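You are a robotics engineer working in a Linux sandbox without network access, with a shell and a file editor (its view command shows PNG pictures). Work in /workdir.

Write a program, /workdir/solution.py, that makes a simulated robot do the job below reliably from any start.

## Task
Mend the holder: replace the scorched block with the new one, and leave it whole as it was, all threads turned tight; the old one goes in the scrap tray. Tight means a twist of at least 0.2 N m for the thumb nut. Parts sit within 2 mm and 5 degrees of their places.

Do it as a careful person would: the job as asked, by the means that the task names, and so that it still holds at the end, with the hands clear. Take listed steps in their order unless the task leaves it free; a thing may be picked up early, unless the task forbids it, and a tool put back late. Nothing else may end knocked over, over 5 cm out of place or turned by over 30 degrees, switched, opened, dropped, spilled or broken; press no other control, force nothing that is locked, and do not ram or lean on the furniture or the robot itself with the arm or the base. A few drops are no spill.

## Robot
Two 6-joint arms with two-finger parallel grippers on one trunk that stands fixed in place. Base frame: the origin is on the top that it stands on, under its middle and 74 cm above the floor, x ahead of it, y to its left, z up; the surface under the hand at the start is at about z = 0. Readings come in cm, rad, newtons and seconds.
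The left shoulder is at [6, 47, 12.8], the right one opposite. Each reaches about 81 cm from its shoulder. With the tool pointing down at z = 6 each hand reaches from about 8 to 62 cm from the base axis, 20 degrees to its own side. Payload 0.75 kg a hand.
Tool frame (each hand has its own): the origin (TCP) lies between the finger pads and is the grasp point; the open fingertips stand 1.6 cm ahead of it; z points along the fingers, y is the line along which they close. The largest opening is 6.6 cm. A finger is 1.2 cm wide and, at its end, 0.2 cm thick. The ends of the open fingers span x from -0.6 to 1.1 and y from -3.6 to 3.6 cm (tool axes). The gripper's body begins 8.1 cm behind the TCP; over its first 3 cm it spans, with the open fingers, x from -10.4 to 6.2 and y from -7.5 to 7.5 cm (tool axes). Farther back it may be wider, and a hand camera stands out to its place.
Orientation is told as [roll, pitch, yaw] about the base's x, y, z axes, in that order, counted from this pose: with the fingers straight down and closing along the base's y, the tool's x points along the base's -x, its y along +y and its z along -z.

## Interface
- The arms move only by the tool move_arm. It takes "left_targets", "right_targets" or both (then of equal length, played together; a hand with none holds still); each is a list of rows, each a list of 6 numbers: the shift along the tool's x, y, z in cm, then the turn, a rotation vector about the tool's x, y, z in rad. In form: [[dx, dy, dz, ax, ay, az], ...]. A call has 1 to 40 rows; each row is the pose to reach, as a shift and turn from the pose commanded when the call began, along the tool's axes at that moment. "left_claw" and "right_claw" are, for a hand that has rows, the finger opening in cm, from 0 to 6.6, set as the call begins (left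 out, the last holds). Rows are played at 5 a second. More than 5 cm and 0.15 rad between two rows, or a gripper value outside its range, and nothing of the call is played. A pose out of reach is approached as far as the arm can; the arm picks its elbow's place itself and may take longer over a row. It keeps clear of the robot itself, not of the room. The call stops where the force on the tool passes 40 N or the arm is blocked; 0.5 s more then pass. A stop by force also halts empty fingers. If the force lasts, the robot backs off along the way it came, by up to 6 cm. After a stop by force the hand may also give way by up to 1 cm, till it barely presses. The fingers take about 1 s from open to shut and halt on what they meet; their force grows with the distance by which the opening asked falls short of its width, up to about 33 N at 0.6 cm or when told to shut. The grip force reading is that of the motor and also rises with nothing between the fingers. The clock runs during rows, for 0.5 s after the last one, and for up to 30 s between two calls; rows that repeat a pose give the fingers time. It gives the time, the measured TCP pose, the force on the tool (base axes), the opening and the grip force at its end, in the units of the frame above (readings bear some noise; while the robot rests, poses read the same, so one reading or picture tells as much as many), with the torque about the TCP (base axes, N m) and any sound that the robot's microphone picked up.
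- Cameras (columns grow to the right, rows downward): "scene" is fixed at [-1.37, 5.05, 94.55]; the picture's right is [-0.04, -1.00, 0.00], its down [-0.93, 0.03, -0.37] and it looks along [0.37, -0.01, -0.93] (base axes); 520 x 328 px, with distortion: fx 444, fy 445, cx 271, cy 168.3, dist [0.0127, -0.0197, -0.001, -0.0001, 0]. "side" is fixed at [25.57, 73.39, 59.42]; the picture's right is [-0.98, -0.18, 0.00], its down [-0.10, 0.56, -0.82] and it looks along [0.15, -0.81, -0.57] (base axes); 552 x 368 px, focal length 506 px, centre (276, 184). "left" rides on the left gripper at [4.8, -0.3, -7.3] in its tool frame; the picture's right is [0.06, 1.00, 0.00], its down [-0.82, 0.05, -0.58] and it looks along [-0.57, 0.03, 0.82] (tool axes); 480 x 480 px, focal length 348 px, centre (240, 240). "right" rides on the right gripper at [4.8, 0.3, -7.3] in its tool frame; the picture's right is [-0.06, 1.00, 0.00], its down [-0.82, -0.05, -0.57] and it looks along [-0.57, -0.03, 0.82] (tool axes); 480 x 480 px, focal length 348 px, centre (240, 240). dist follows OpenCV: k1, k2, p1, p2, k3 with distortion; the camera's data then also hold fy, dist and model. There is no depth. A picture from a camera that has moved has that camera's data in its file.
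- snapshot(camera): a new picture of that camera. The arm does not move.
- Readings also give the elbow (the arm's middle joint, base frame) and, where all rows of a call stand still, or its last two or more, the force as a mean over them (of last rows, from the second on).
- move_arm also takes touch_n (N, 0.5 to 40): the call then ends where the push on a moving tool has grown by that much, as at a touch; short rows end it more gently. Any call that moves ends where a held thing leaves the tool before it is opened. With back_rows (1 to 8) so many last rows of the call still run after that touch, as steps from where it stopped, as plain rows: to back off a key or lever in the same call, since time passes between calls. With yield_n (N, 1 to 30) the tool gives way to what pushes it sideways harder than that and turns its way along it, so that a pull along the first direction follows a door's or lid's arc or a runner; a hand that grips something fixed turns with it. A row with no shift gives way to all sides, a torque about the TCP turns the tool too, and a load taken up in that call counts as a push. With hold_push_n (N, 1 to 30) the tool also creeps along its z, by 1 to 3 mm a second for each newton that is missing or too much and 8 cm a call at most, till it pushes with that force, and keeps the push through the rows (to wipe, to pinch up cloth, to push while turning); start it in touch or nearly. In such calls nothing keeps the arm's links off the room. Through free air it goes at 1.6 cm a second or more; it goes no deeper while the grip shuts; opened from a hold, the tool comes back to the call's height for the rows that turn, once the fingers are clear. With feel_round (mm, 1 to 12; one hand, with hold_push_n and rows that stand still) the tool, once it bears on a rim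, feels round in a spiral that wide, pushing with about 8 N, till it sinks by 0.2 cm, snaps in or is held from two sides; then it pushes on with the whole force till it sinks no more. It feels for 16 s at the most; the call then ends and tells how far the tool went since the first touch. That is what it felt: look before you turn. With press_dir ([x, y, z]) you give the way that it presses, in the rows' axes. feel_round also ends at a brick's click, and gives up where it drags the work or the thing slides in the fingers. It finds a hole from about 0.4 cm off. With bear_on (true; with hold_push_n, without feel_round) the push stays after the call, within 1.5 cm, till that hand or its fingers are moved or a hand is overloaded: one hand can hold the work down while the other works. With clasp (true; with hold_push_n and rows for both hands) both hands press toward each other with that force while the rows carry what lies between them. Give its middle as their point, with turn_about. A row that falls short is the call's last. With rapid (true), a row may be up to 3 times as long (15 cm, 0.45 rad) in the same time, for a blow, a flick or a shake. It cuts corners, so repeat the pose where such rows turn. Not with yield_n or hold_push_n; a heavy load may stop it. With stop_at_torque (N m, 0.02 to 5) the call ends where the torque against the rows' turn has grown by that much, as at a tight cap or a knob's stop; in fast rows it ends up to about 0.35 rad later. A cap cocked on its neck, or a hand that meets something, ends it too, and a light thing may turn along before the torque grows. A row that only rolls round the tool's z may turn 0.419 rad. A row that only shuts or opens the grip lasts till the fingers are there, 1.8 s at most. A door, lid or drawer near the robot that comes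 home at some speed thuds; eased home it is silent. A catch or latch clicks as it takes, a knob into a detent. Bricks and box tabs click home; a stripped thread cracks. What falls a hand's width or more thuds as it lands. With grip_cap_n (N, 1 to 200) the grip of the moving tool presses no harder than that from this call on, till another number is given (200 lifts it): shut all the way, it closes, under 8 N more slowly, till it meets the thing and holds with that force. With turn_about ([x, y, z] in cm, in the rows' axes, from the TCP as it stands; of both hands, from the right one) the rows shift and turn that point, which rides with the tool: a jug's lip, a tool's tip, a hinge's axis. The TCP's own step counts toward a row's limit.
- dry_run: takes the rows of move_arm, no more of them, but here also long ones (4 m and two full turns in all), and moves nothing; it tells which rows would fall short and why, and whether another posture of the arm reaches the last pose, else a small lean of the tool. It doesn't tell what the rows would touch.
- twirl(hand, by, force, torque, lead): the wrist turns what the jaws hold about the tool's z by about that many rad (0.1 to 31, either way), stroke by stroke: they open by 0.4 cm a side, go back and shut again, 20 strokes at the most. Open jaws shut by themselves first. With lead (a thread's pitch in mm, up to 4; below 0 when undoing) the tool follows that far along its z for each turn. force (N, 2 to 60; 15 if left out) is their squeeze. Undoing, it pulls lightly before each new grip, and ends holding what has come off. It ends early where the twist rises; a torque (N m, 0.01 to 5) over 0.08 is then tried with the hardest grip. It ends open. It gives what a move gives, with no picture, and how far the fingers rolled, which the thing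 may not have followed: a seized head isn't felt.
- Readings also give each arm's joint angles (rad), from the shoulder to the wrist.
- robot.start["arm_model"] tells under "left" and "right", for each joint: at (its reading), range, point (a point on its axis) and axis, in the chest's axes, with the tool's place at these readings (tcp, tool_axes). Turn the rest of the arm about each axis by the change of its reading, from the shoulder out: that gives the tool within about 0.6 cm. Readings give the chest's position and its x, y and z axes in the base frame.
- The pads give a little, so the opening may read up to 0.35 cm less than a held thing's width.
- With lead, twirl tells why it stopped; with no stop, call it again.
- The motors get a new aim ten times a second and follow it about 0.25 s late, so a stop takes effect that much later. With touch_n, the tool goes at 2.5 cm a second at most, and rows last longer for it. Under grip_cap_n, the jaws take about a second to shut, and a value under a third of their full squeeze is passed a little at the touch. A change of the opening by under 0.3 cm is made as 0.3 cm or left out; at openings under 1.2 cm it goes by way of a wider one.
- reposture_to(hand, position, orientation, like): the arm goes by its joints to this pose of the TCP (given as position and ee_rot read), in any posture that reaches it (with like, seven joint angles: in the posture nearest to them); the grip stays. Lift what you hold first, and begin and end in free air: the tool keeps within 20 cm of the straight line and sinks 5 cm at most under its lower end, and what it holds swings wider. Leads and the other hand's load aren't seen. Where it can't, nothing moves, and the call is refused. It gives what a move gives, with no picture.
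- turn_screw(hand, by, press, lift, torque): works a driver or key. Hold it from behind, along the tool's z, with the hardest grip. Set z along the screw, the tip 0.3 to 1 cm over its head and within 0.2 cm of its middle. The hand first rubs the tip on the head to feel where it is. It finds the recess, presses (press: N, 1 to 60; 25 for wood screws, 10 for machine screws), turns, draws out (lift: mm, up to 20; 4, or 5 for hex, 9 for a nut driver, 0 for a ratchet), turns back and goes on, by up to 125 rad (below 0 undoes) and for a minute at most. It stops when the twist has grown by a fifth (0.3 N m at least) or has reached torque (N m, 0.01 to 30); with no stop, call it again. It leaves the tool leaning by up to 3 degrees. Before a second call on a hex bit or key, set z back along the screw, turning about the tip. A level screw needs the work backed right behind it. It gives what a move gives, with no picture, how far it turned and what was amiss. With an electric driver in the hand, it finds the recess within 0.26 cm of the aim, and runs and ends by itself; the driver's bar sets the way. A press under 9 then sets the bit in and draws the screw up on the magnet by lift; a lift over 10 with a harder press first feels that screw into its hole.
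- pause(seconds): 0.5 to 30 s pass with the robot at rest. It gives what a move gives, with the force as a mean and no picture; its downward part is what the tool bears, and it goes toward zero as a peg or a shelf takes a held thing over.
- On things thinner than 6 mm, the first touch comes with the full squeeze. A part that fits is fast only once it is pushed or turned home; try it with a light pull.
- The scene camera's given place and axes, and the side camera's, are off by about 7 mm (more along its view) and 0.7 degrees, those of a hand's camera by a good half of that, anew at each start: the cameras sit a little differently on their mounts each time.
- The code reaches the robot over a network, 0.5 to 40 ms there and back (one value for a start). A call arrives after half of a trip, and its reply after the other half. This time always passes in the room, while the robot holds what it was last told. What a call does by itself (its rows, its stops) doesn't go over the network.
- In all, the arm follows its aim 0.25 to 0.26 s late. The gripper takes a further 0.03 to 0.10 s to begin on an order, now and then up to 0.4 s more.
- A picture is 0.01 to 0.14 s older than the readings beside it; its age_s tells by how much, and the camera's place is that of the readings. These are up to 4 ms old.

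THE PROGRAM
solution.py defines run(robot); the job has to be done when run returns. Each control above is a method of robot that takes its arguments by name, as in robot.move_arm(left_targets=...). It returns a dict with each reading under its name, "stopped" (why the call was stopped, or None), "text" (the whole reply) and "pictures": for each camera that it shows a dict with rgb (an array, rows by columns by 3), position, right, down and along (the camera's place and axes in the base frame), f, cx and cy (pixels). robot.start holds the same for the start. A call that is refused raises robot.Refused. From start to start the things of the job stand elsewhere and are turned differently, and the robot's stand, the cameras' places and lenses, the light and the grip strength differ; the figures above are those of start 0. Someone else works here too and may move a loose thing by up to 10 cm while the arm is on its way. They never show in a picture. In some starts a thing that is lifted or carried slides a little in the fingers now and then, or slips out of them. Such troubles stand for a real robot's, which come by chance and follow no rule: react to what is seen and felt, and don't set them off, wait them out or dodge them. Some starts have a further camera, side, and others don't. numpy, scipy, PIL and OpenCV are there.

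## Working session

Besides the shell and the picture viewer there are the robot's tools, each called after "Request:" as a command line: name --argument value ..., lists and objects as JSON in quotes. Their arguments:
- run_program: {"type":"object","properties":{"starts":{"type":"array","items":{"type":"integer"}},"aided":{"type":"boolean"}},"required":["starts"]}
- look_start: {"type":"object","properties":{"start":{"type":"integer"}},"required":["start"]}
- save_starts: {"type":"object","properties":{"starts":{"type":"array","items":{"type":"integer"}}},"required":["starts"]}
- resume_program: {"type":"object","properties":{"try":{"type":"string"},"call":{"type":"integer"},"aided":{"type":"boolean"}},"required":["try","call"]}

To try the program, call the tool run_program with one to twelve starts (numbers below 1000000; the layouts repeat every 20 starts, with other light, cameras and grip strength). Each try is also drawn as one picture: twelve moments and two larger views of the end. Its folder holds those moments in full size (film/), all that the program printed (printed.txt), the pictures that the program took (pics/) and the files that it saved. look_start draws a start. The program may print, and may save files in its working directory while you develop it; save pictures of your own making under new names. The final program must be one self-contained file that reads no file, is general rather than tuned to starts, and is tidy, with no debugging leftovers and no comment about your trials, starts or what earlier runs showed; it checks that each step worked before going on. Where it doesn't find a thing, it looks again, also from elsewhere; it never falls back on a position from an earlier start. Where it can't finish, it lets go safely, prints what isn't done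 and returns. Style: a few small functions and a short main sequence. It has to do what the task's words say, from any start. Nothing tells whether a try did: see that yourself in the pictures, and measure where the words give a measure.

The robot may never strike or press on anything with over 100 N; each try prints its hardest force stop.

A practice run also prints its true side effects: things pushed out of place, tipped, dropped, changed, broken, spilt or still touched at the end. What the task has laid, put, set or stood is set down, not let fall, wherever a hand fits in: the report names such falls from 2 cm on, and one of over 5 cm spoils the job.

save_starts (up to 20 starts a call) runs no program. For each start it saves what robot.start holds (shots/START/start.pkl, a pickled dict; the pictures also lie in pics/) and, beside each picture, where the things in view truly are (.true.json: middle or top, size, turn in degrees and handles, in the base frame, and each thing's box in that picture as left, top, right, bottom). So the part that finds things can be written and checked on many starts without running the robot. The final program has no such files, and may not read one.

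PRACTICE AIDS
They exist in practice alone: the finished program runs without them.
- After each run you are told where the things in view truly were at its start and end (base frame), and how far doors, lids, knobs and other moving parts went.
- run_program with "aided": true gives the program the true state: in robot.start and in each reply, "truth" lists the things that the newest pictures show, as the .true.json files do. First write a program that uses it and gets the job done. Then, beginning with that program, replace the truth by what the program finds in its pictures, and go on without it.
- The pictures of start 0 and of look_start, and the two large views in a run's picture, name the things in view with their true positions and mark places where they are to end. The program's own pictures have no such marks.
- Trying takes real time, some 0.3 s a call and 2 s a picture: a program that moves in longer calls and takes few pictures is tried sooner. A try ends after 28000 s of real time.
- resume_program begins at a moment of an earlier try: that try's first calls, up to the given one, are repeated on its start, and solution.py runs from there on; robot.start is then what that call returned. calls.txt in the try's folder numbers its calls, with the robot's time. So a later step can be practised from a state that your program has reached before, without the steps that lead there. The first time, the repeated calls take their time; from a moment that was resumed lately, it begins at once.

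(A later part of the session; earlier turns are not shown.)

View /workdir/view/scenes0.png

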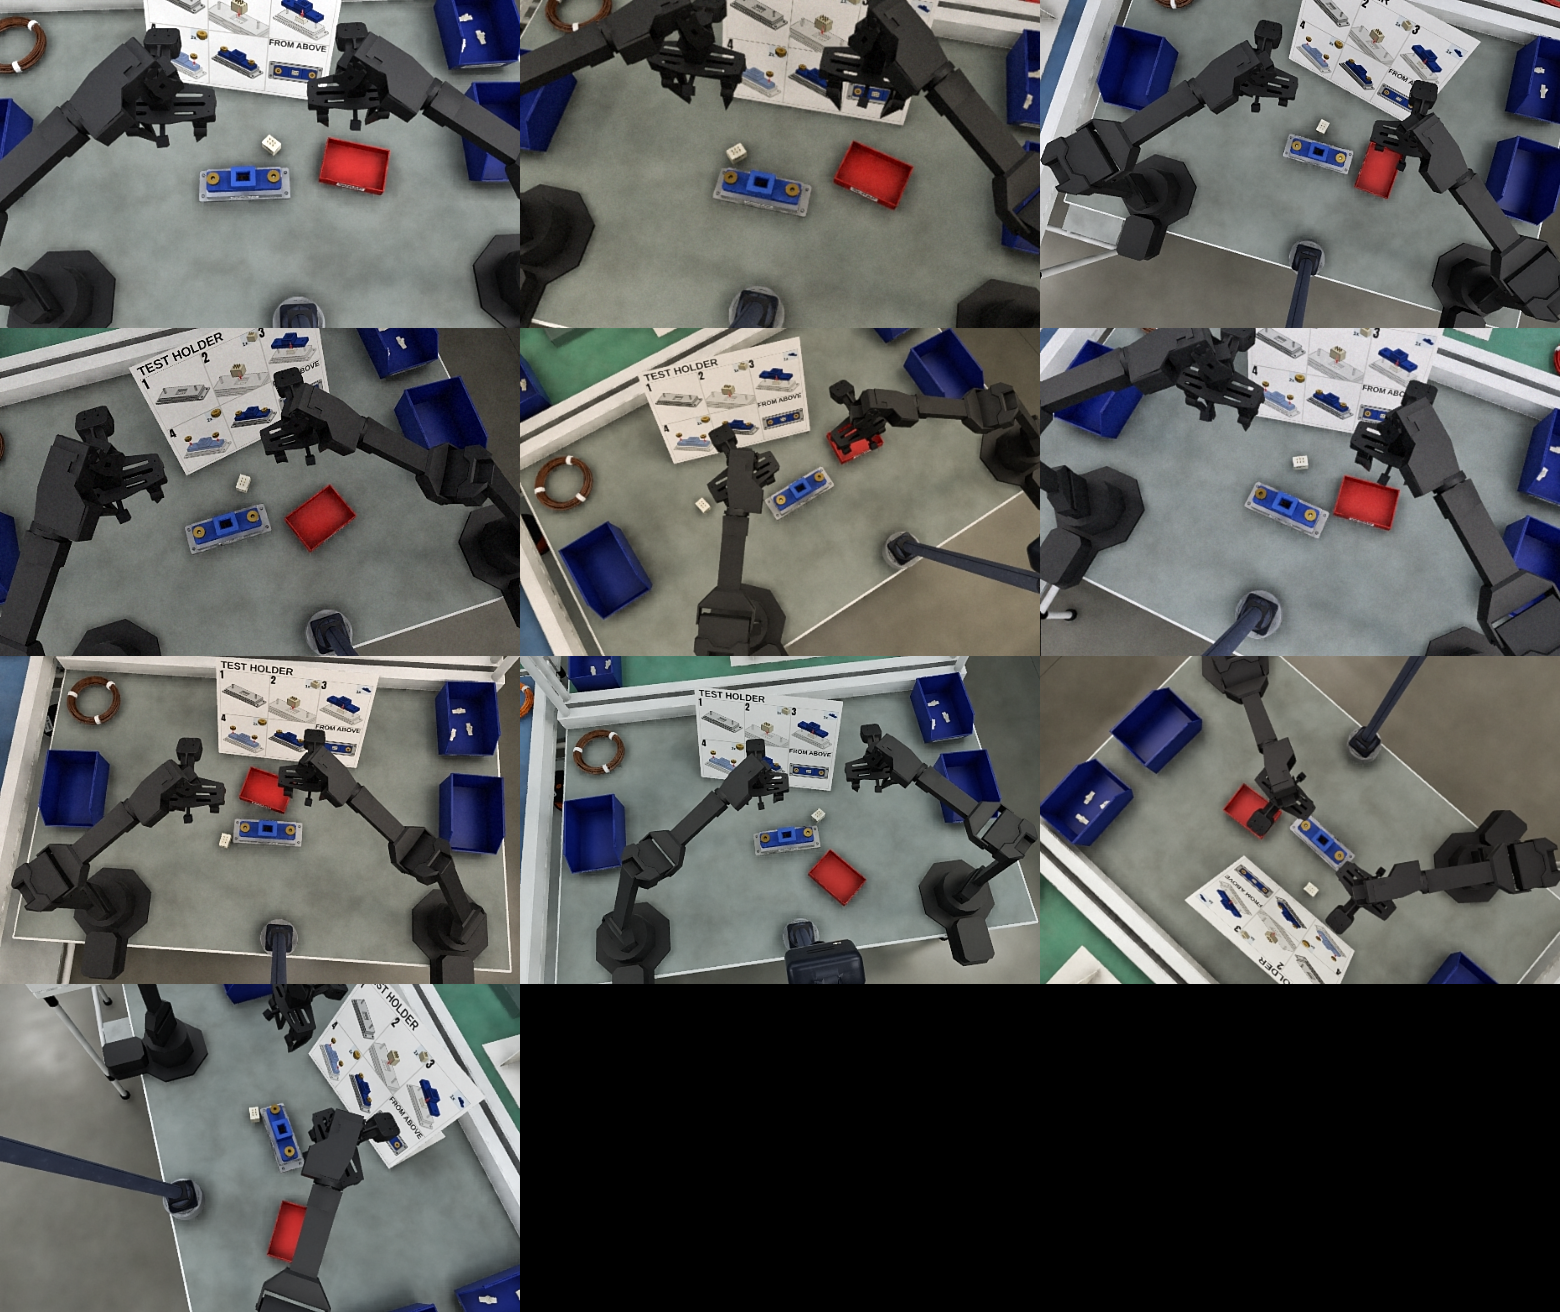

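View /workdir/view/scenes1.png

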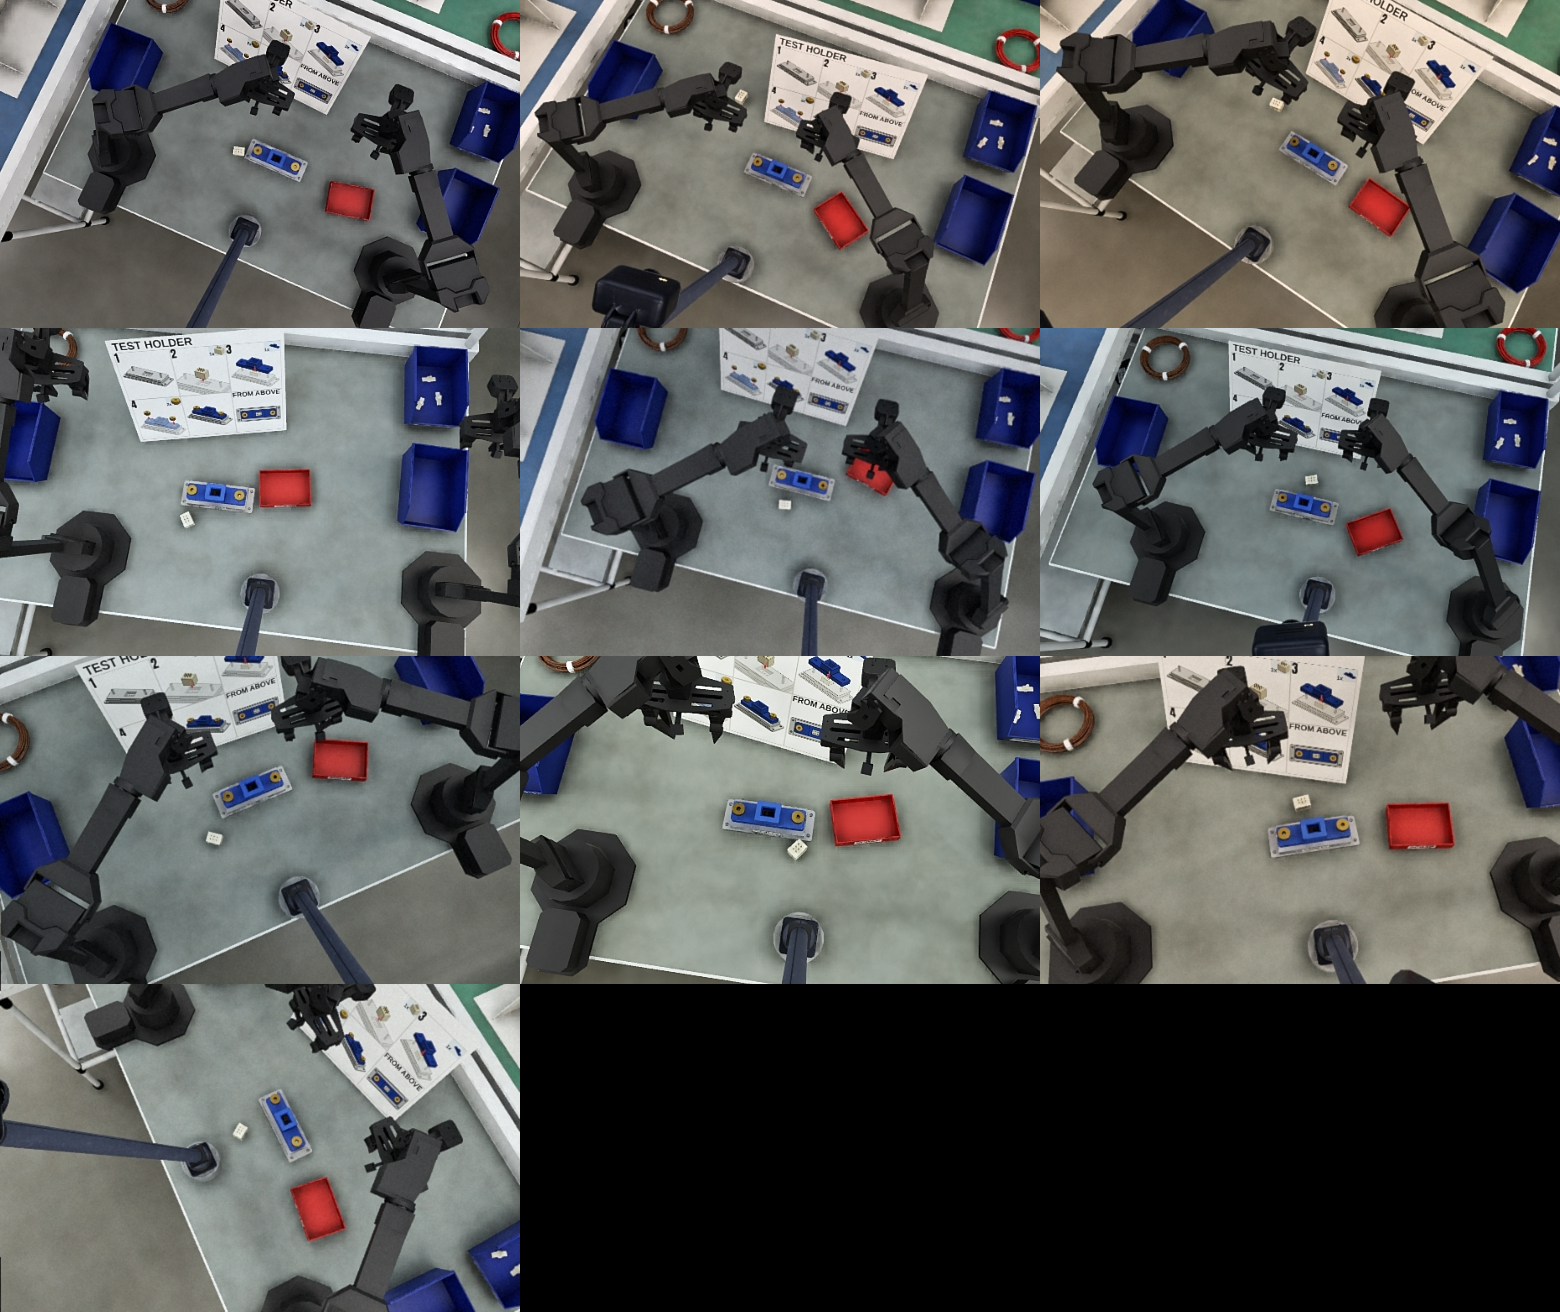

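```bash
cd /workdir; cat > dev/z.py <<'E'
import pickle,json,numpy as np,cv2
def P(i,c): return pickle.load(open(f'shots/{i}/start.pkl','rb'))['pictures'][c]['rgb']
a=[P(i,'left') for i in (1,2,7,10,12,18)]
g=np.vstack([np.hstack(a[:3]),np.hstack(a[3:])])
cv2.imwrite('view/a.png',g[...,::-1])
E
python3 dev/z.py
```

```text
(no output)
```

View /workdir/view/a.png

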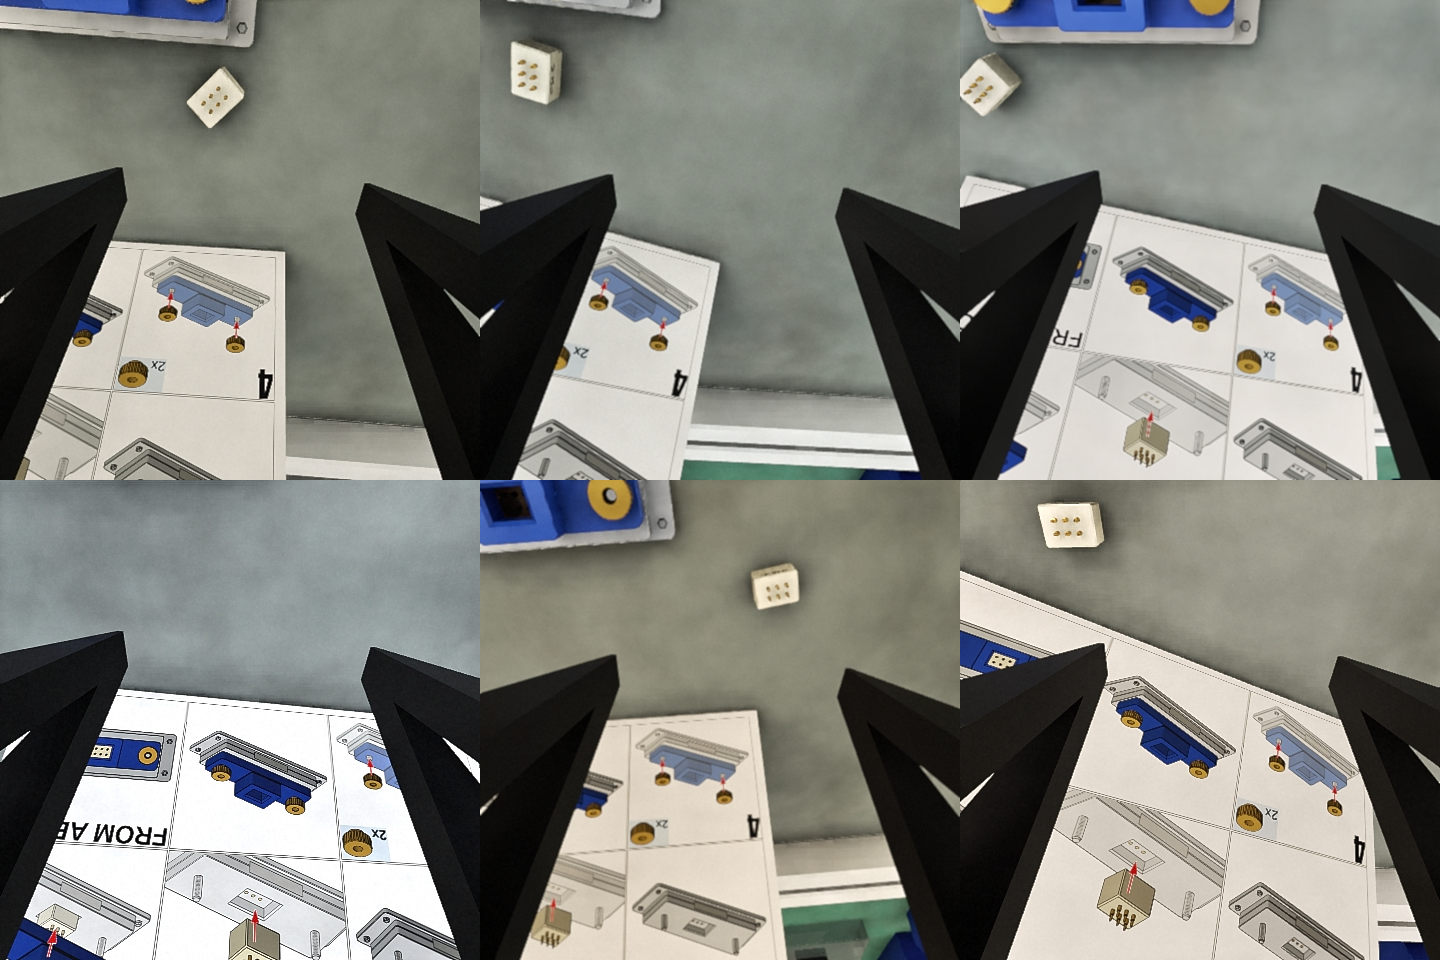

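```bash
cd /workdir; cat > dev/base.py <<'E'
import numpy as np, cv2, pickle, os, sys, time
from scipy.spatial.transform import Rotation as Rot
np.set_printoptions(precision=3, suppress=True, linewidth=160)
DOWN = np.diag([-1., 1., -1.])
def rpy(r=0,p=0,y=0): return Rot.from_euler('xyz',[r,p,y]).as_matrix() @ DOWN
class Log:
    def __init__(s, robot):
        s.r=robot; s.start=robot.start; s.Refused=robot.Refused; s.log=[('start',{},robot.start)]; s.last=robot.start
    def __getattr__(s,name):
        f=getattr(s.r,name)
        def g(**k):
            o=f(**k); s.log.append((name,k,o))
            if 'left_position' in o: s.last=o
            return o
        return g
    def save(s): pickle.dump(s.log,open('log.pkl','wb'))
class Arm:
    def __init__(s,robot,side):
        s.r=robot; s.side=side; s.cp,s.cR=s.pose()
    def pose(s):
        o=s.r.last
        return np.array(o[s.side+'_position']), rpy(*o[s.side+'_ee_rot'])
    def get(s,k): return np.array(s.r.last[s.side+'_'+k])
    def go(s,p,R=None,claw=None,step=3.0,astep=0.12,hold=0,**kw):
        R=s.cR if R is None else R
        d=s.cR.T@(np.array(p)-s.cp); a=Rot.from_matrix(s.cR.T@R).as_rotvec()
        n=int(max(1,np.ceil(np.linalg.norm(d)/step),np.ceil(np.linalg.norm(a)/astep)))
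        rows=[list(map(float,np.r_[d,a]*min(1,(i+1)/n))) for i in range(n+hold)]
        k={s.side+'_targets':rows}
        if claw is not None: k[s.side+'_claw']=claw
        o=s.r.move_arm(**k,**kw)
        s.cp,s.cR=np.array(p,float),R
        m,mR=s.pose()
        print(len(s.r.log)-1,s.side,'cmd',s.cp,'err',m-s.cp,np.degrees(Rot.from_matrix(mR@R.T).as_rotvec()),'F',s.get('wrist_force'),'w',s.get('width'),'g',s.get('grip_force'),o['stopped'],list(o.get('pictures',{})))
        return o
def truth(o,name): return [t for t in o['truth'] if t['name']==name and 'centre' in t]
E
cat > dev/e1.py <<'E'
def run(robot):
    r=Log(robot)
    try:
        print(os.getcwd(), os.path.exists('/workdir/dev'))
        print(robot.start['truth'] if 'truth' in robot.start else None)
        L=Arm(r,'left'); R=Arm(r,'right')
        o=R.go([30,-30,25],rpy())
        print(o['text']); print(o.keys())
        c=np.array([29.5,10,0])
        for d,ori in [([5,0,20],rpy()),([4,0,13],rpy()),([0,6.4,9],rpy()),([0,-6.4,9],rpy()),([0,0,9],rpy()),([0,0,14],rpy(0,0.55,0)),([-3,0,10],rpy(0,-0.5,0)),([0,6,14],rpy(0,0,-1.57)),([0,0,14],rpy(0,0,1.57)),([8.9,-6.3,8],rpy(0,0,0.8))]:
            L.go(c+d,ori,hold=2)
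            o=r.snapshot(camera='left')
        print(o['text']); print(o.keys())
    finally: r.save()
E
cat dev/base.py dev/e1.py > solution.py
```

```text
(no output)
```

Request:
run_program --starts '[0]' --aided true

```text
start 0: the program ran to its end; ended at 28 s after 21 calls; force stops 0; side effects: none; picture: runs/002_start0/film.png
truly, at the start (base frame, cm): block middle [38.4, 3.7, 1.7], turned -133.0 degrees; connector nest middle [29.5, 10.0, 4.2], turned -90.0 degrees; thumb nut middle [29.5, 16.4, 4.6], turned -90.0 degrees; thumb nut middle [29.5, 3.6, 4.6], turned -90.0 degrees; scorched block middle [29.5, 10.0, 3.1], turned -90.0 degrees; scrap tray top [32.6, -14.4, 0.4], turned -105.0 degrees; scrap tray middle [32.6, -14.4, 1.4], turned -105.0 degrees; test holder leaflet middle [63.0, 9.6, 13.3], turned -101.0 degrees; parts bin middle [37.0, -47.0, 5.0], turned -92.0 degrees
truly, at the end (base frame, cm): block middle [38.4, 3.7, 1.7], turned -133.0 degrees; connector nest middle [29.5, 10.0, 4.2], turned -90.0 degrees; thumb nut middle [29.5, 16.4, 4.6], turned -90.0 degrees; thumb nut middle [29.5, 3.6, 4.6], turned -90.0 degrees; scorched block middle [29.5, 10.0, 3.1], turned -90.0 degrees; scrap tray top [32.6, -14.4, 0.4], turned -105.0 degrees; scrap tray middle [32.6, -14.4, 1.4], turned -105.0 degrees; test holder leaflet middle [63.0, 9.6, 13.3], turned -101.0 degrees; parts bin middle [37.0, -47.0, 5.0], turned -92.0 degrees; harness clip middle [63.9, -44.6, 1.2], turned -20.0 degrees
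d [ 30. -30.  25.] err [ 0.07  0.2  -0.08] [ 0.515 -0.288 -0.228] F [1.4 1.2 1. ] w 6.59 g 0.1 None []
clock: 1.9
left_position: [29.25, 20.03, 28.57]
left_ee_rot: [0.014, 0.012, -0.004]
left_wrist_force: [0.5, -0.4, 0.0]
left_wrist_torque: [0.0, 0.04, 0.01]
left_width: 6.59
left_grip_force: 0.0
left_joint angles: [0.859, 0.019, 0.0, 1.354, 0.002, 1.785, 0.855]
left_elbow: [10.29, 41.98, 42.69]
right_position: [30.07, -29.8, 24.92]
right_ee_rot: [0.009, -0.005, -0.004]
right_wrist_force: [1.4, 1.2, 1.0]
right_wrist_torque: [0.03, -0.01, -0.05]
right_width: 6.59
right_grip_force: 0.1
right_joint angles: [0.616, -0.215, 0.0, 1.733, 0.005, 1.613, 0.62]
right_elbow: [5.5, -47.3, 43.4]
right joints allow a turn about the tool's z of: [2.443, -3.665]
chest position: [0.0, -0.02, 12.79]
chest axes: [[1.0, 0.0, 0.0], [0.0, 1.0, 0.0], [0.0, 0.0, 1.0]]
dict_keys(['stopped', 'text', 'clock', 'left_position', 'left_ee_rot', 'left_wrist_force', 'left_wrist_torque', 'left_width', 'left_grip_force', 'left_joint angles', 'left_elbow', 'right_position', 'right_ee_rot', 'right_wrist_force', 'right_wrist_torque', 'right_width', 'right_grip_force', 'right_joint angles', 'right_elbow', "right joints allow a turn about the tool's z of", 'chest position', 'chest axes', 'truth', 'pictures'])
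2 left cmd [34.5 10.  20. ] err [ 0.06  0.22 -0.02] [ 0.573  0.4   -0.117] F [-3.2  3.1 -1.4] w 6.59 g 0.1 None []
4 left cmd [33.5 10.  13. ] err [ 0.26  0.04 -0.18] [ 0.229  0.115 -0.   ] F [ 2.  -1.5  0.7] w 6.59 g 0.2 None []
6 left cmd [29.5 16.4  9. ] err [-0.11 -0.32 -0.25] [ 0.286  0.172 -0.   ] F [ 1.4 -3.2  0.1] w 6.59 g 0.0 None []
8 left cmd [29.5  3.6  9. ] err [-0.01  0.26  0.02] [ 0.344 -0.115 -0.057] F [-1.3  3.2 -0.5] w 6.59 g 0.0 None []
10 left cmd [29.5 10.   9. ] err [-0.14 -0.24 -0.5 ] [0.687 0.173 0.114] F [ 1.8 -2.7 -1. ] w 6.59 g 0.0 None []
12 left cmd [29.5 10.  14. ] err [-0.11  0.03  0.04] [ 0.147 -0.286  0.082] F [-2.8  2.7 -1.3] w 6.59 g 0.0 None []
14 left cmd [26.5 10.  10. ] err [ 0.28 -0.09 -0.26] [0.604 0.057 0.215] F [ 1.6 -2.6  0. ] w 6.59 g 0.1 None []
16 left cmd [29.5 16.  14. ] err [-0.27  0.09 -0.04] [-0.    -0.115 -0.172] F [-1.8  1.3 -1.1] w 6.59 g 0.1 None []
18 left cmd [29.5 10.  14. ] err [0.07 0.3  0.01] [-0.    -0.115 -0.057] F [-0.8  3.   0.3] w 6.59 g 0.1 None []
20 left cmd [38.4  3.7  8. ] err [-0.27 -0.08 -0.02] [0.283 0.045 0.058] F [-3.   4.1 -1. ] w 6.59 g 0.1 None []
taken
dict_keys(['stopped', 'text', 'taken', 'truth', 'pictures'])
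```

```bash
cd /workdir; ls -R runs/002_start0 | head -60; head -5 runs/002_start0/printed.txt | cut -c1-1500; cat runs/002_start0/calls.txt | cut -c1-200 | head; cat > dev/sheet.py <<'E'
import sys,pickle,numpy as np,cv2
def sheet(ims,out,cols=4,labels=None,scale=1):
    h=max(i.shape[0] for i in ims); w=max(i.shape[1] for i in ims)
    rows=-(-len(ims)//cols); g=np.zeros((rows*h,cols*w,3),np.uint8)
    for k,i in enumerate(ims):
        i=np.ascontiguousarray(i).copy()
        if labels: cv2.putText(i,str(labels[k]),(4,i.shape[0]-8),0,0.6,(255,255,0),2)
        g[k//cols*h:k//cols*h+i.shape[0],k%cols*w:k%cols*w+i.shape[1]]=i
    if scale!=1: g=cv2.resize(g,None,fx=scale,fy=scale,interpolation=cv2.INTER_AREA if scale<1 else cv2.INTER_CUBIC)
    cv2.imwrite(out,g[...,::-1])
def load(run):
    import glob
    d=glob.glob(f'/workdir/runs/{int(run):03d}_*')[0]
    return pickle.load(open(glob.glob(d+'/**/log.pkl',recursive=True)[0],'rb'))
if __name__=='__main__':
    log=load(sys.argv[1]); lo=int(sys.argv[2]) if len(sys.argv)>2 else 1; hi=int(sys.argv[3]) if len(sys.argv)>3 else 9999
    cols=int(sys.argv[4]) if len(sys.argv)>4 else 4; sc=float(sys.argv[5]) if len(sys.argv)>5 else 1
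    ims=[];lab=[]
    for i,(n,k,o) in enumerate(log):
        if lo<=i<=hi:
            for c,p in o.get('pictures',{}).items(): ims.append(p['rgb']); lab.append(f'{i} {c}')
    sheet(ims,'/workdir/view/a.png',cols,lab,sc)
E
python3 dev/sheet.py 2
```

```text
runs/002_start0:
calls.txt
film
film.png
log.pkl
pics
printed.txt
solution.py

runs/002_start0/film:
00_0s.png
01_0s.png
02_5s.png
03_5s.png
04_10s.png
05_10s.png
06_19s.png
07_19s.png
08_25s.png
09_25s.png
10_28s.png
11_28s.png

runs/002_start0/pics:
000_left.json
000_left.png
000_right.json
000_right.png
000_scene.json
000_scene.png
000_side.json
000_side.png
003_left.json
003_left.png
006_left.json
006_left.png
008_left.json
008_left.png
010_left.json
010_left.png
013_left.json
013_left.png
015_left.json
015_left.png
017_left.json
017_left.png
020_left.json
020_left.png
023_left.json
023_left.png
025_left.json
025_left.png
/workdir/runs/002_start0 True
[{'name': 'block', 'centre': [38.4, 3.7, 1.7], 'size': [3.6, 2.6, 3.4], 'yaw': -133.0, 'tilt': 0, 'foot_top_z': [0.0, 3.4]}, {'name': 'connector nest', 'centre': [29.5, 10.0, 4.2], 'size': [16.0, 4.4, 3.6], 'yaw': -90.0, 'tilt': 0, 'foot_top_z': [2.4, 6.0]}, {'name': 'thumb nut', 'centre': [29.5, 16.4, 4.6], 'size': [2.6, 2.6, 1.6], 'yaw': -90.0, 'tilt': 0, 'foot_top_z': [3.8, 5.4]}, {'name': 'thumb nut', 'centre': [29.5, 3.6, 4.6], 'size': [2.6, 2.6, 1.6], 'yaw': -90.0, 'tilt': 0, 'foot_top_z': [3.8, 5.4]}, {'name': 'scorched block', 'centre': [29.5, 10.0, 3.1], 'size': [3.6, 2.6, 3.4], 'yaw': -90.0, 'tilt': 0, 'foot_top_z': [1.4, 4.8]}, {'name': 'scrap tray', 'top': [32.6, -14.4, 0.4], 'size': [13.0, 9.0], 'yaw': -105.0}, {'name': 'scrap tray', 'centre': [32.6, -14.4, 1.4], 'size': [14.0, 10.0, 2.8], 'yaw': -105.0, 'tilt': 0, 'foot_top_z': [0.0, 2.8]}, {'name':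 'test holder leaflet', 'centre': [63.0, 9.6, 13.3], 'size': [42.0, 19.3, 26.5], 'yaw': -101.0, 'tilt': 0, 'foot_top_z': [0.0, 26.5]}, {'name': 'parts bin', 'centre': [37.0, -47.0, 5.0], 'size': [14.0, 21.0, 10.0], 'yaw': -92.0, 'tilt': 0, 'foot_top_z': [0.0, 10.0]}]
1 right cmd [ 30. -30.  25.] err [ 0.07  0.2  -0.08] [ 0.515 -0.288 -0.228] F [1.4 1.2 1. ] w 6.59 g 0.1 None []
clock: 1.9
left_position: [29.25, 20.03, 28.57]
1 1.9 s move_arm
2 3.9 s move_arm
3 3.9 s snapshot
4 5.4 s move_arm
5 5.4 s snapshot
6 7.0 s move_arm
7 7.0 s snapshot
8 8.9 s move_arm
9 8.9 s snapshot
10 10.4 s move_arm
```

View /workdir/view/a.png

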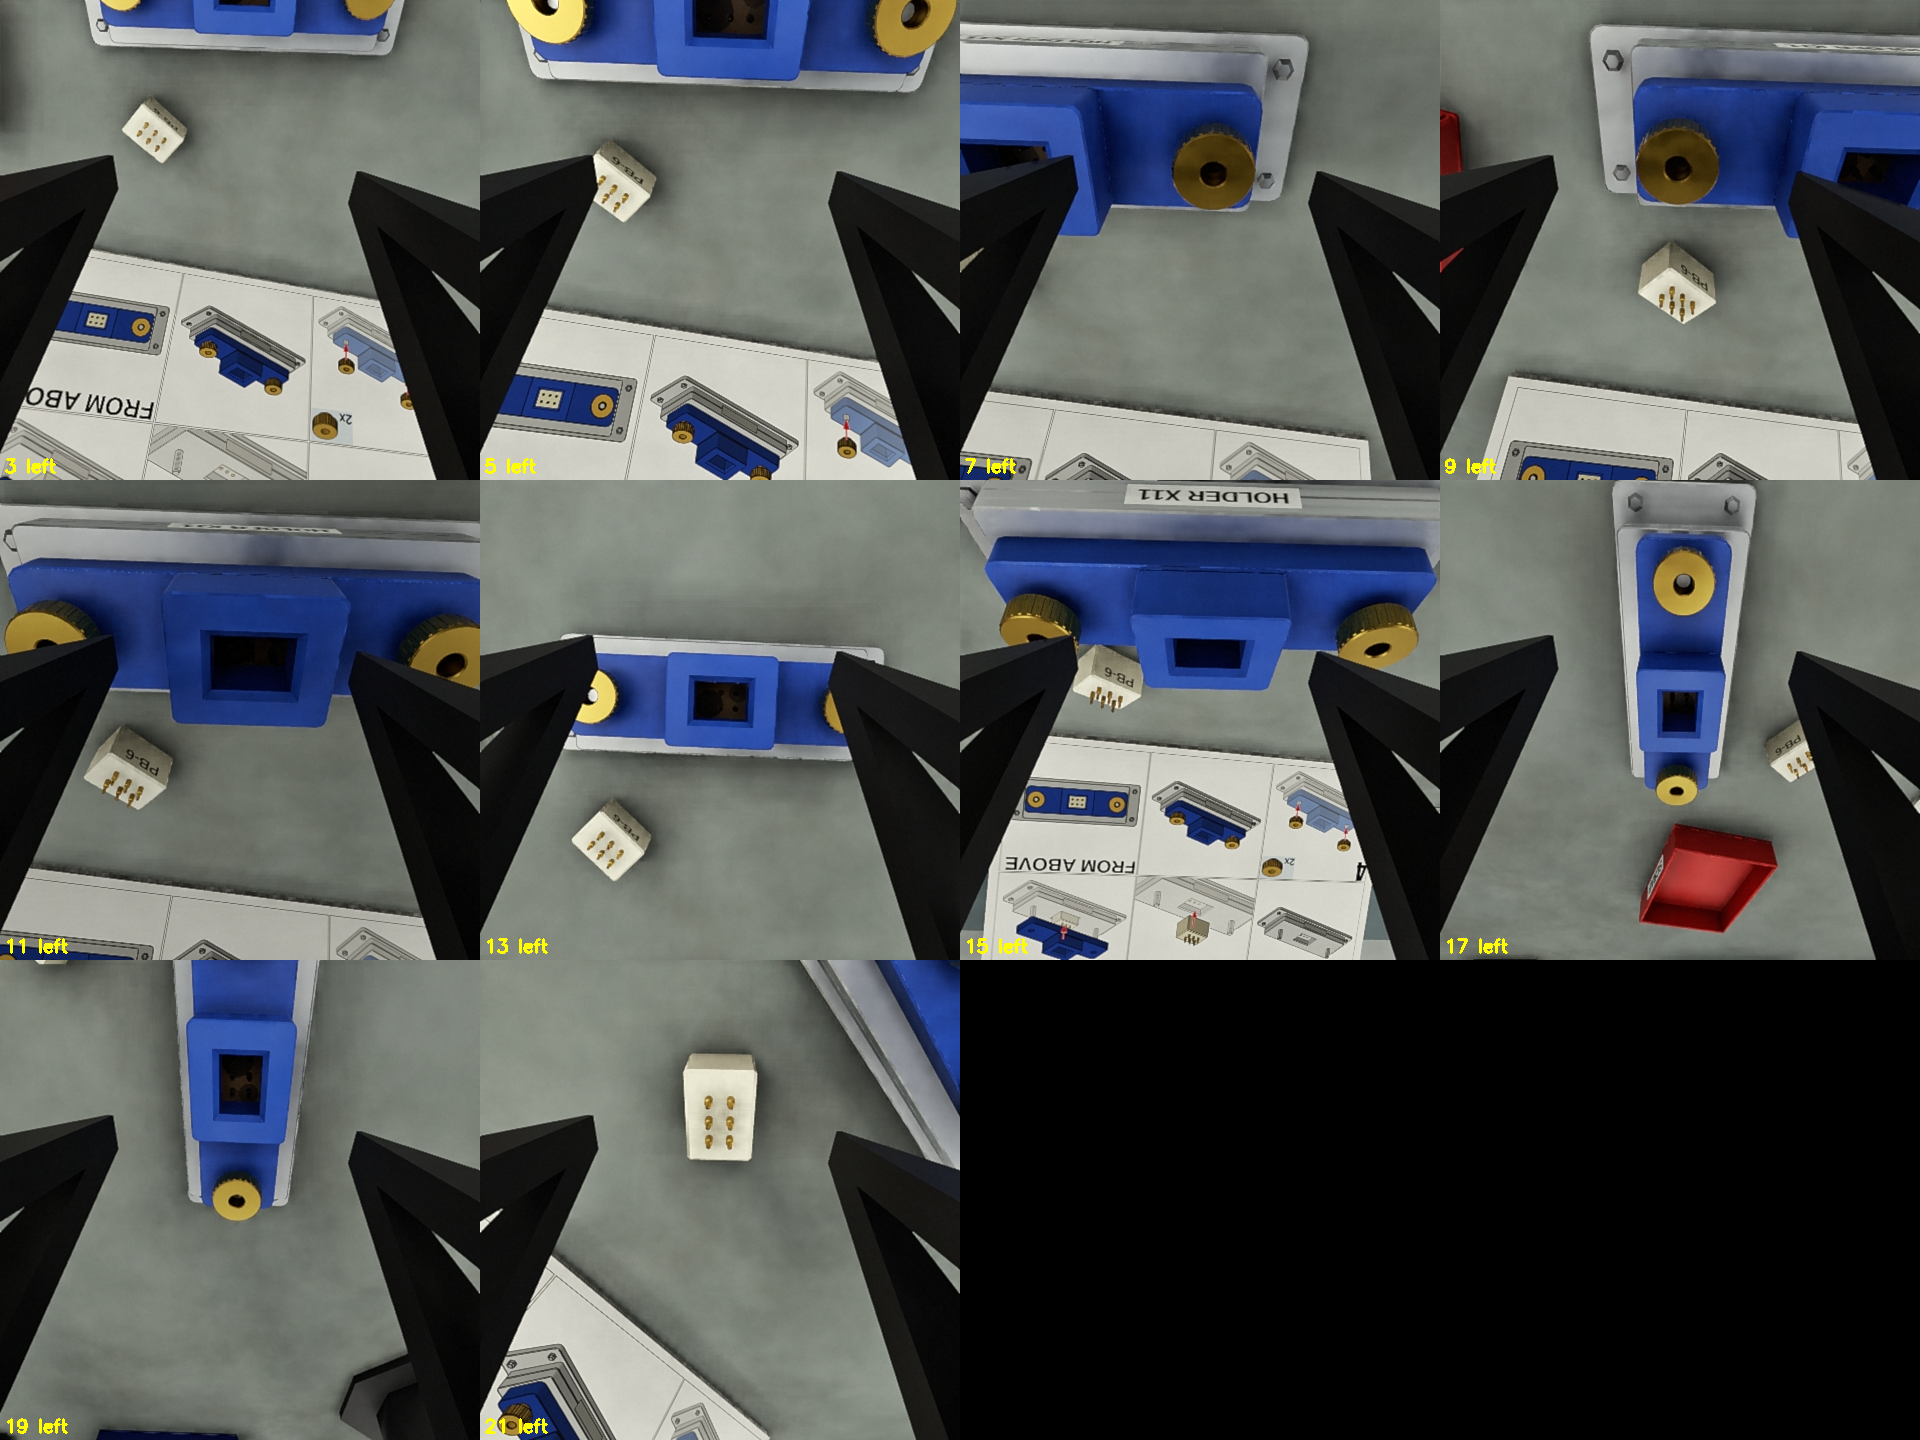

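```bash
cd /workdir; cat > dev/z.py <<'E'
from sheet import *
log=load(2)
sheet([log[i][2]['pictures']['left']['rgb'][:300] for i in (7,9,13,15)],'../view/a.png',2,None,2)
E
cd dev; python3 z.py
```

```text
(no output)
```

View /workdir/view/a.png

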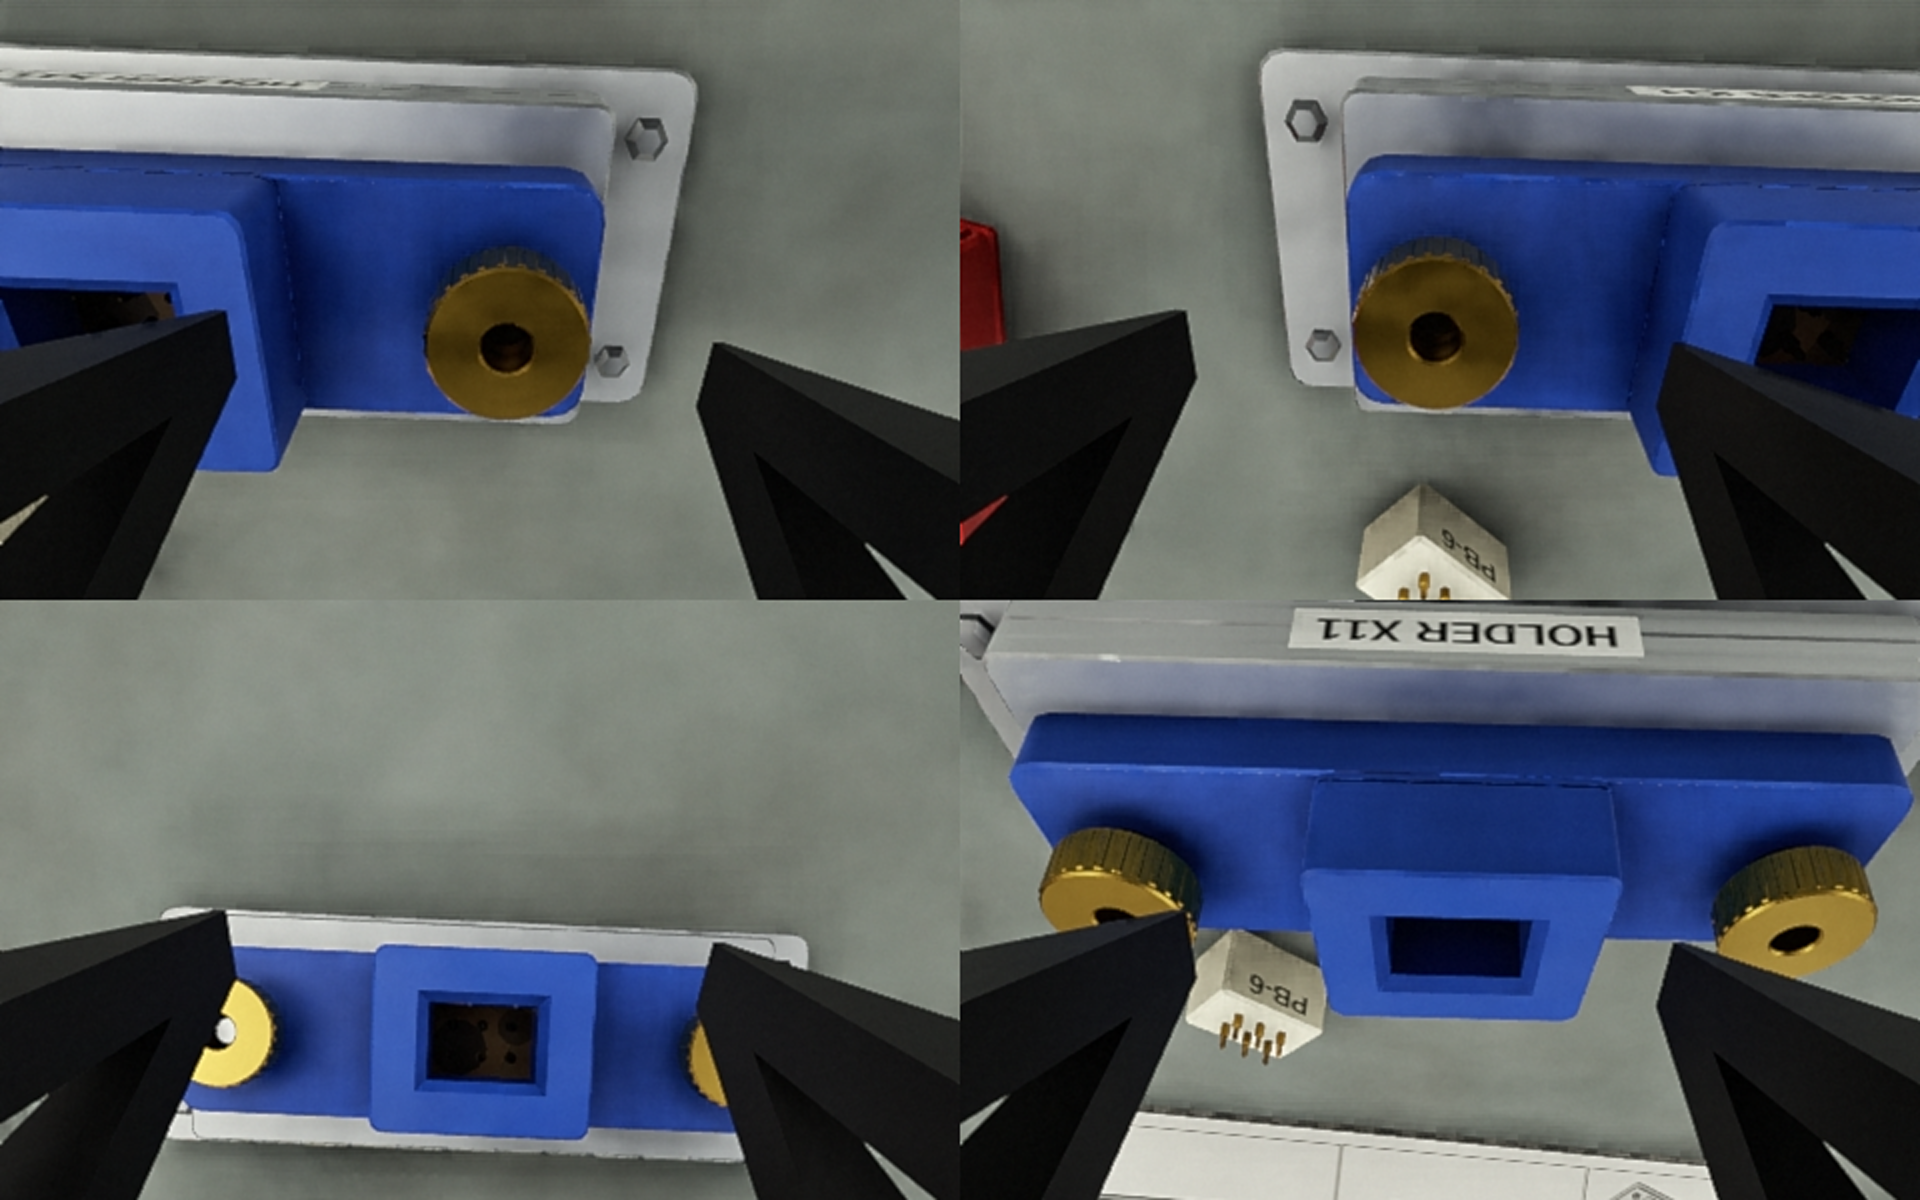

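```bash
cd /workdir/dev; cat > geo0.py <<'E'
import numpy as np, cv2
from scipy.spatial.transform import Rotation as Rot
from scipy.optimize import least_squares
from sheet import *
np.set_printoptions(precision=3, suppress=True, linewidth=160)
def campose(p):
    R=np.c_[p['right'],p['down'],p['along']]; U,_,V=np.linalg.svd(R)
    return np.array(p['position'],float),U@V
def proj(P,c,R,f=348.3):
    q=(P-c)@R
    return q[:,:2]/q[:,2:]*f+239.5
def rrect(sx,sy,r,z,c=(0,0),step=0.25):
    # points and tangents round a rounded rectangle
    P=[];N=[]
    hx,hy=sx/2-r,sy/2-r
    for k in range(4):
        n=np.array([np.cos(k*np.pi/2),np.sin(k*np.pi/2)]); t=np.array([-n[1],n[0]])
        h,d=(hy,hx) if k%2==0 else (hx,hy)
        m=int(round(2*h/step))
        for s in (np.arange(m)+.5)/max(m,1)*2-1: P.append(n*(d+r)+t*h*s); N.append(n)
        m=int(round(r*np.pi/2/step))
        for a in (np.arange(m)+.5)/max(m,1)*np.pi/2:
            nn=n*np.cos(a)+t*np.sin(a); P.append(n*d+t*h+r*nn); N.append(nn)
    P=np.array(P)+c;N=np.array(N)
    return np.c_[P,np.full(len(P),z)],np.c_[N,np.zeros(len(P))]
if __name__=='__main__':
    log=load(2); H=np.array([29.5,10,0]); ims=[]
    for i in (7,9,13,15,17,5):
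        p=log[i][2]['pictures']['left']; c,R=campose(p)
        im=cv2.resize(p['rgb'],None,fx=1,fy=1).copy()
        for P in [rrect(4.4,16,.5,3.8)[0],rrect(4.4,5.2,.4,6)[0],rrect(2.6,2.6,1.3,5.4,(0,6.4))[0],rrect(2.6,2.6,1.3,5.4,(0,-6.4))[0]]:
            for u in proj(P+H,c,R): cv2.circle(im,tuple(np.int32(u)),1,(255,0,0),-1)
        ims.append(im)
    sheet(ims,'../view/a.png',3)
E
python3 geo0.py
```

```text
(no output)
```

View /workdir/view/a.png

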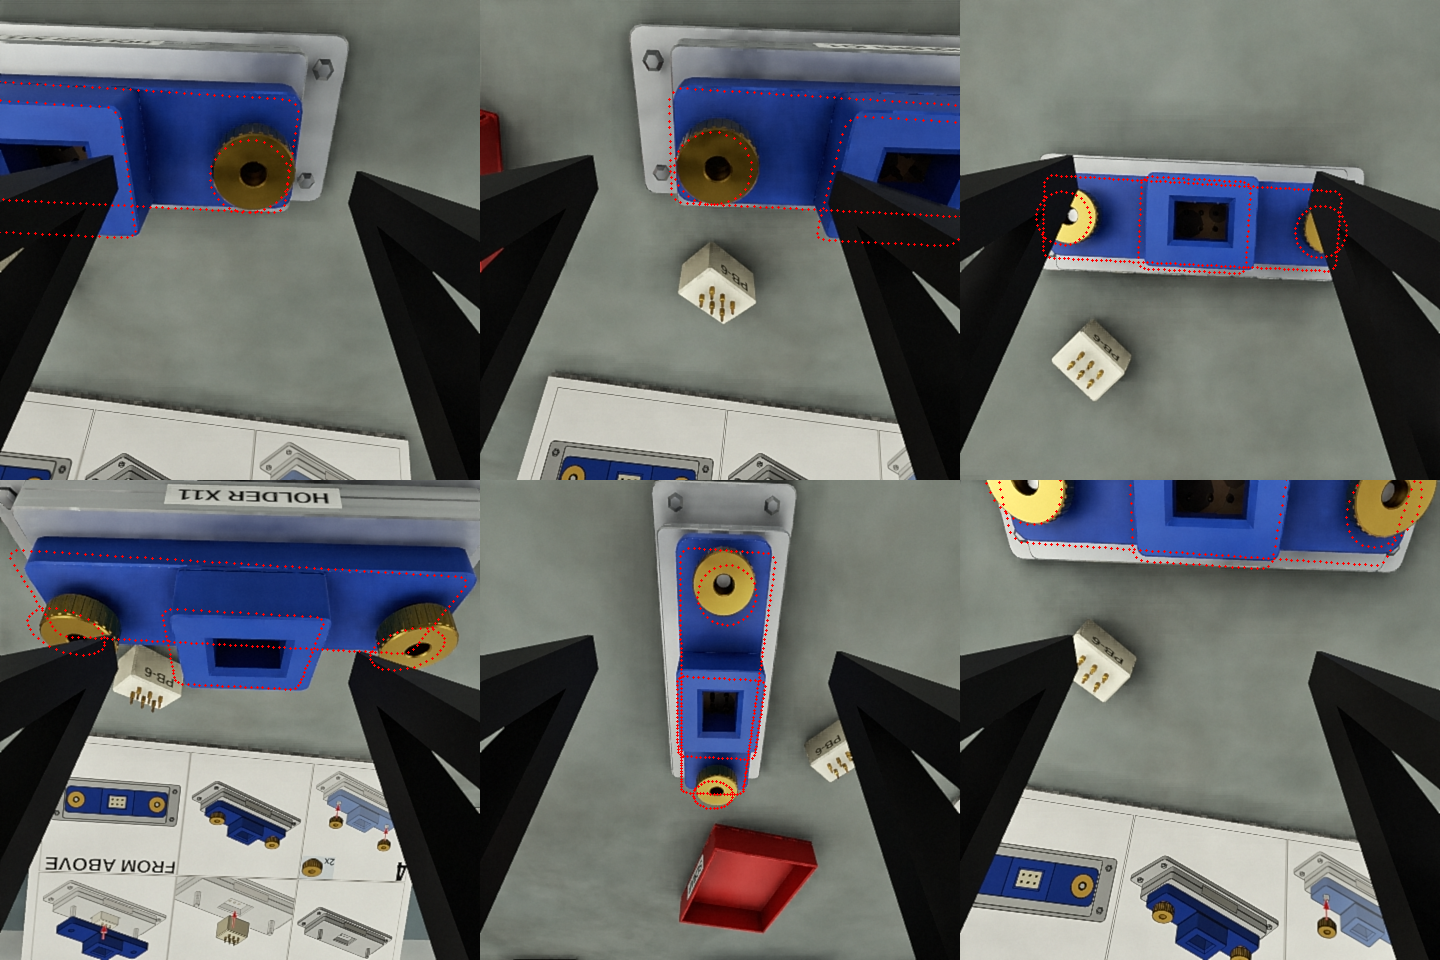

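```bash
cd /workdir; cat >> dev/base.py <<'E'
def brief(o,side='left'):
    keep=[l for l in o['text'].split('\n') if not l.startswith(('chest','right_' if side=='left' else 'left_',side+'_elbow'))]
    print('   | '+' ; '.join(keep))
def tr(r,side='left',names=('thumb nut',)):
    o=r.snapshot(camera=side)
    print('   T',len(r.log)-1,[(t['name'],t['centre'],t['yaw'],t['tilt']) for t in o['truth'] if t['name'] in names and 'centre' in t])
    return o
E
cat > dev/e1.py <<'E'
def settle(L,p,R=None,n=2,**k):
    p=np.array(p,float); L.go(p,R,hold=1,**k)
    for i in range(n):
        m,_=L.pose(); L.go(L.cp+(p-m)*0.8,hold=1)
def run(robot):
    r=Log(robot)
    try:
        L=Arm(r,'left'); R=Arm(r,'right')
        o=R.go([30,-30,25],rpy())
        c=np.array([29.5,10,0])
        settle(L,c+[0,6.3,9],rpy(),claw=4.0); tr(r)
        settle(L,c+[0,6.3,5.8]); tr(r)
        brief(L.go(L.cp,claw=0,hold=3,grip_cap_n=15)); tr(r)
        for i in range(4):
            o=r.twirl(hand='left',by=-6.28,force=20,lead=-1.25); brief(o); print(list(o.keys())); tr(r)
        for i in range(2):
            o=r.twirl(hand='left',by=-20,force=20,lead=-1.25); brief(o); tr(r)
    finally: r.save()
E
cat dev/base.py dev/e1.py > solution.py
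```

```text
(no output)
```

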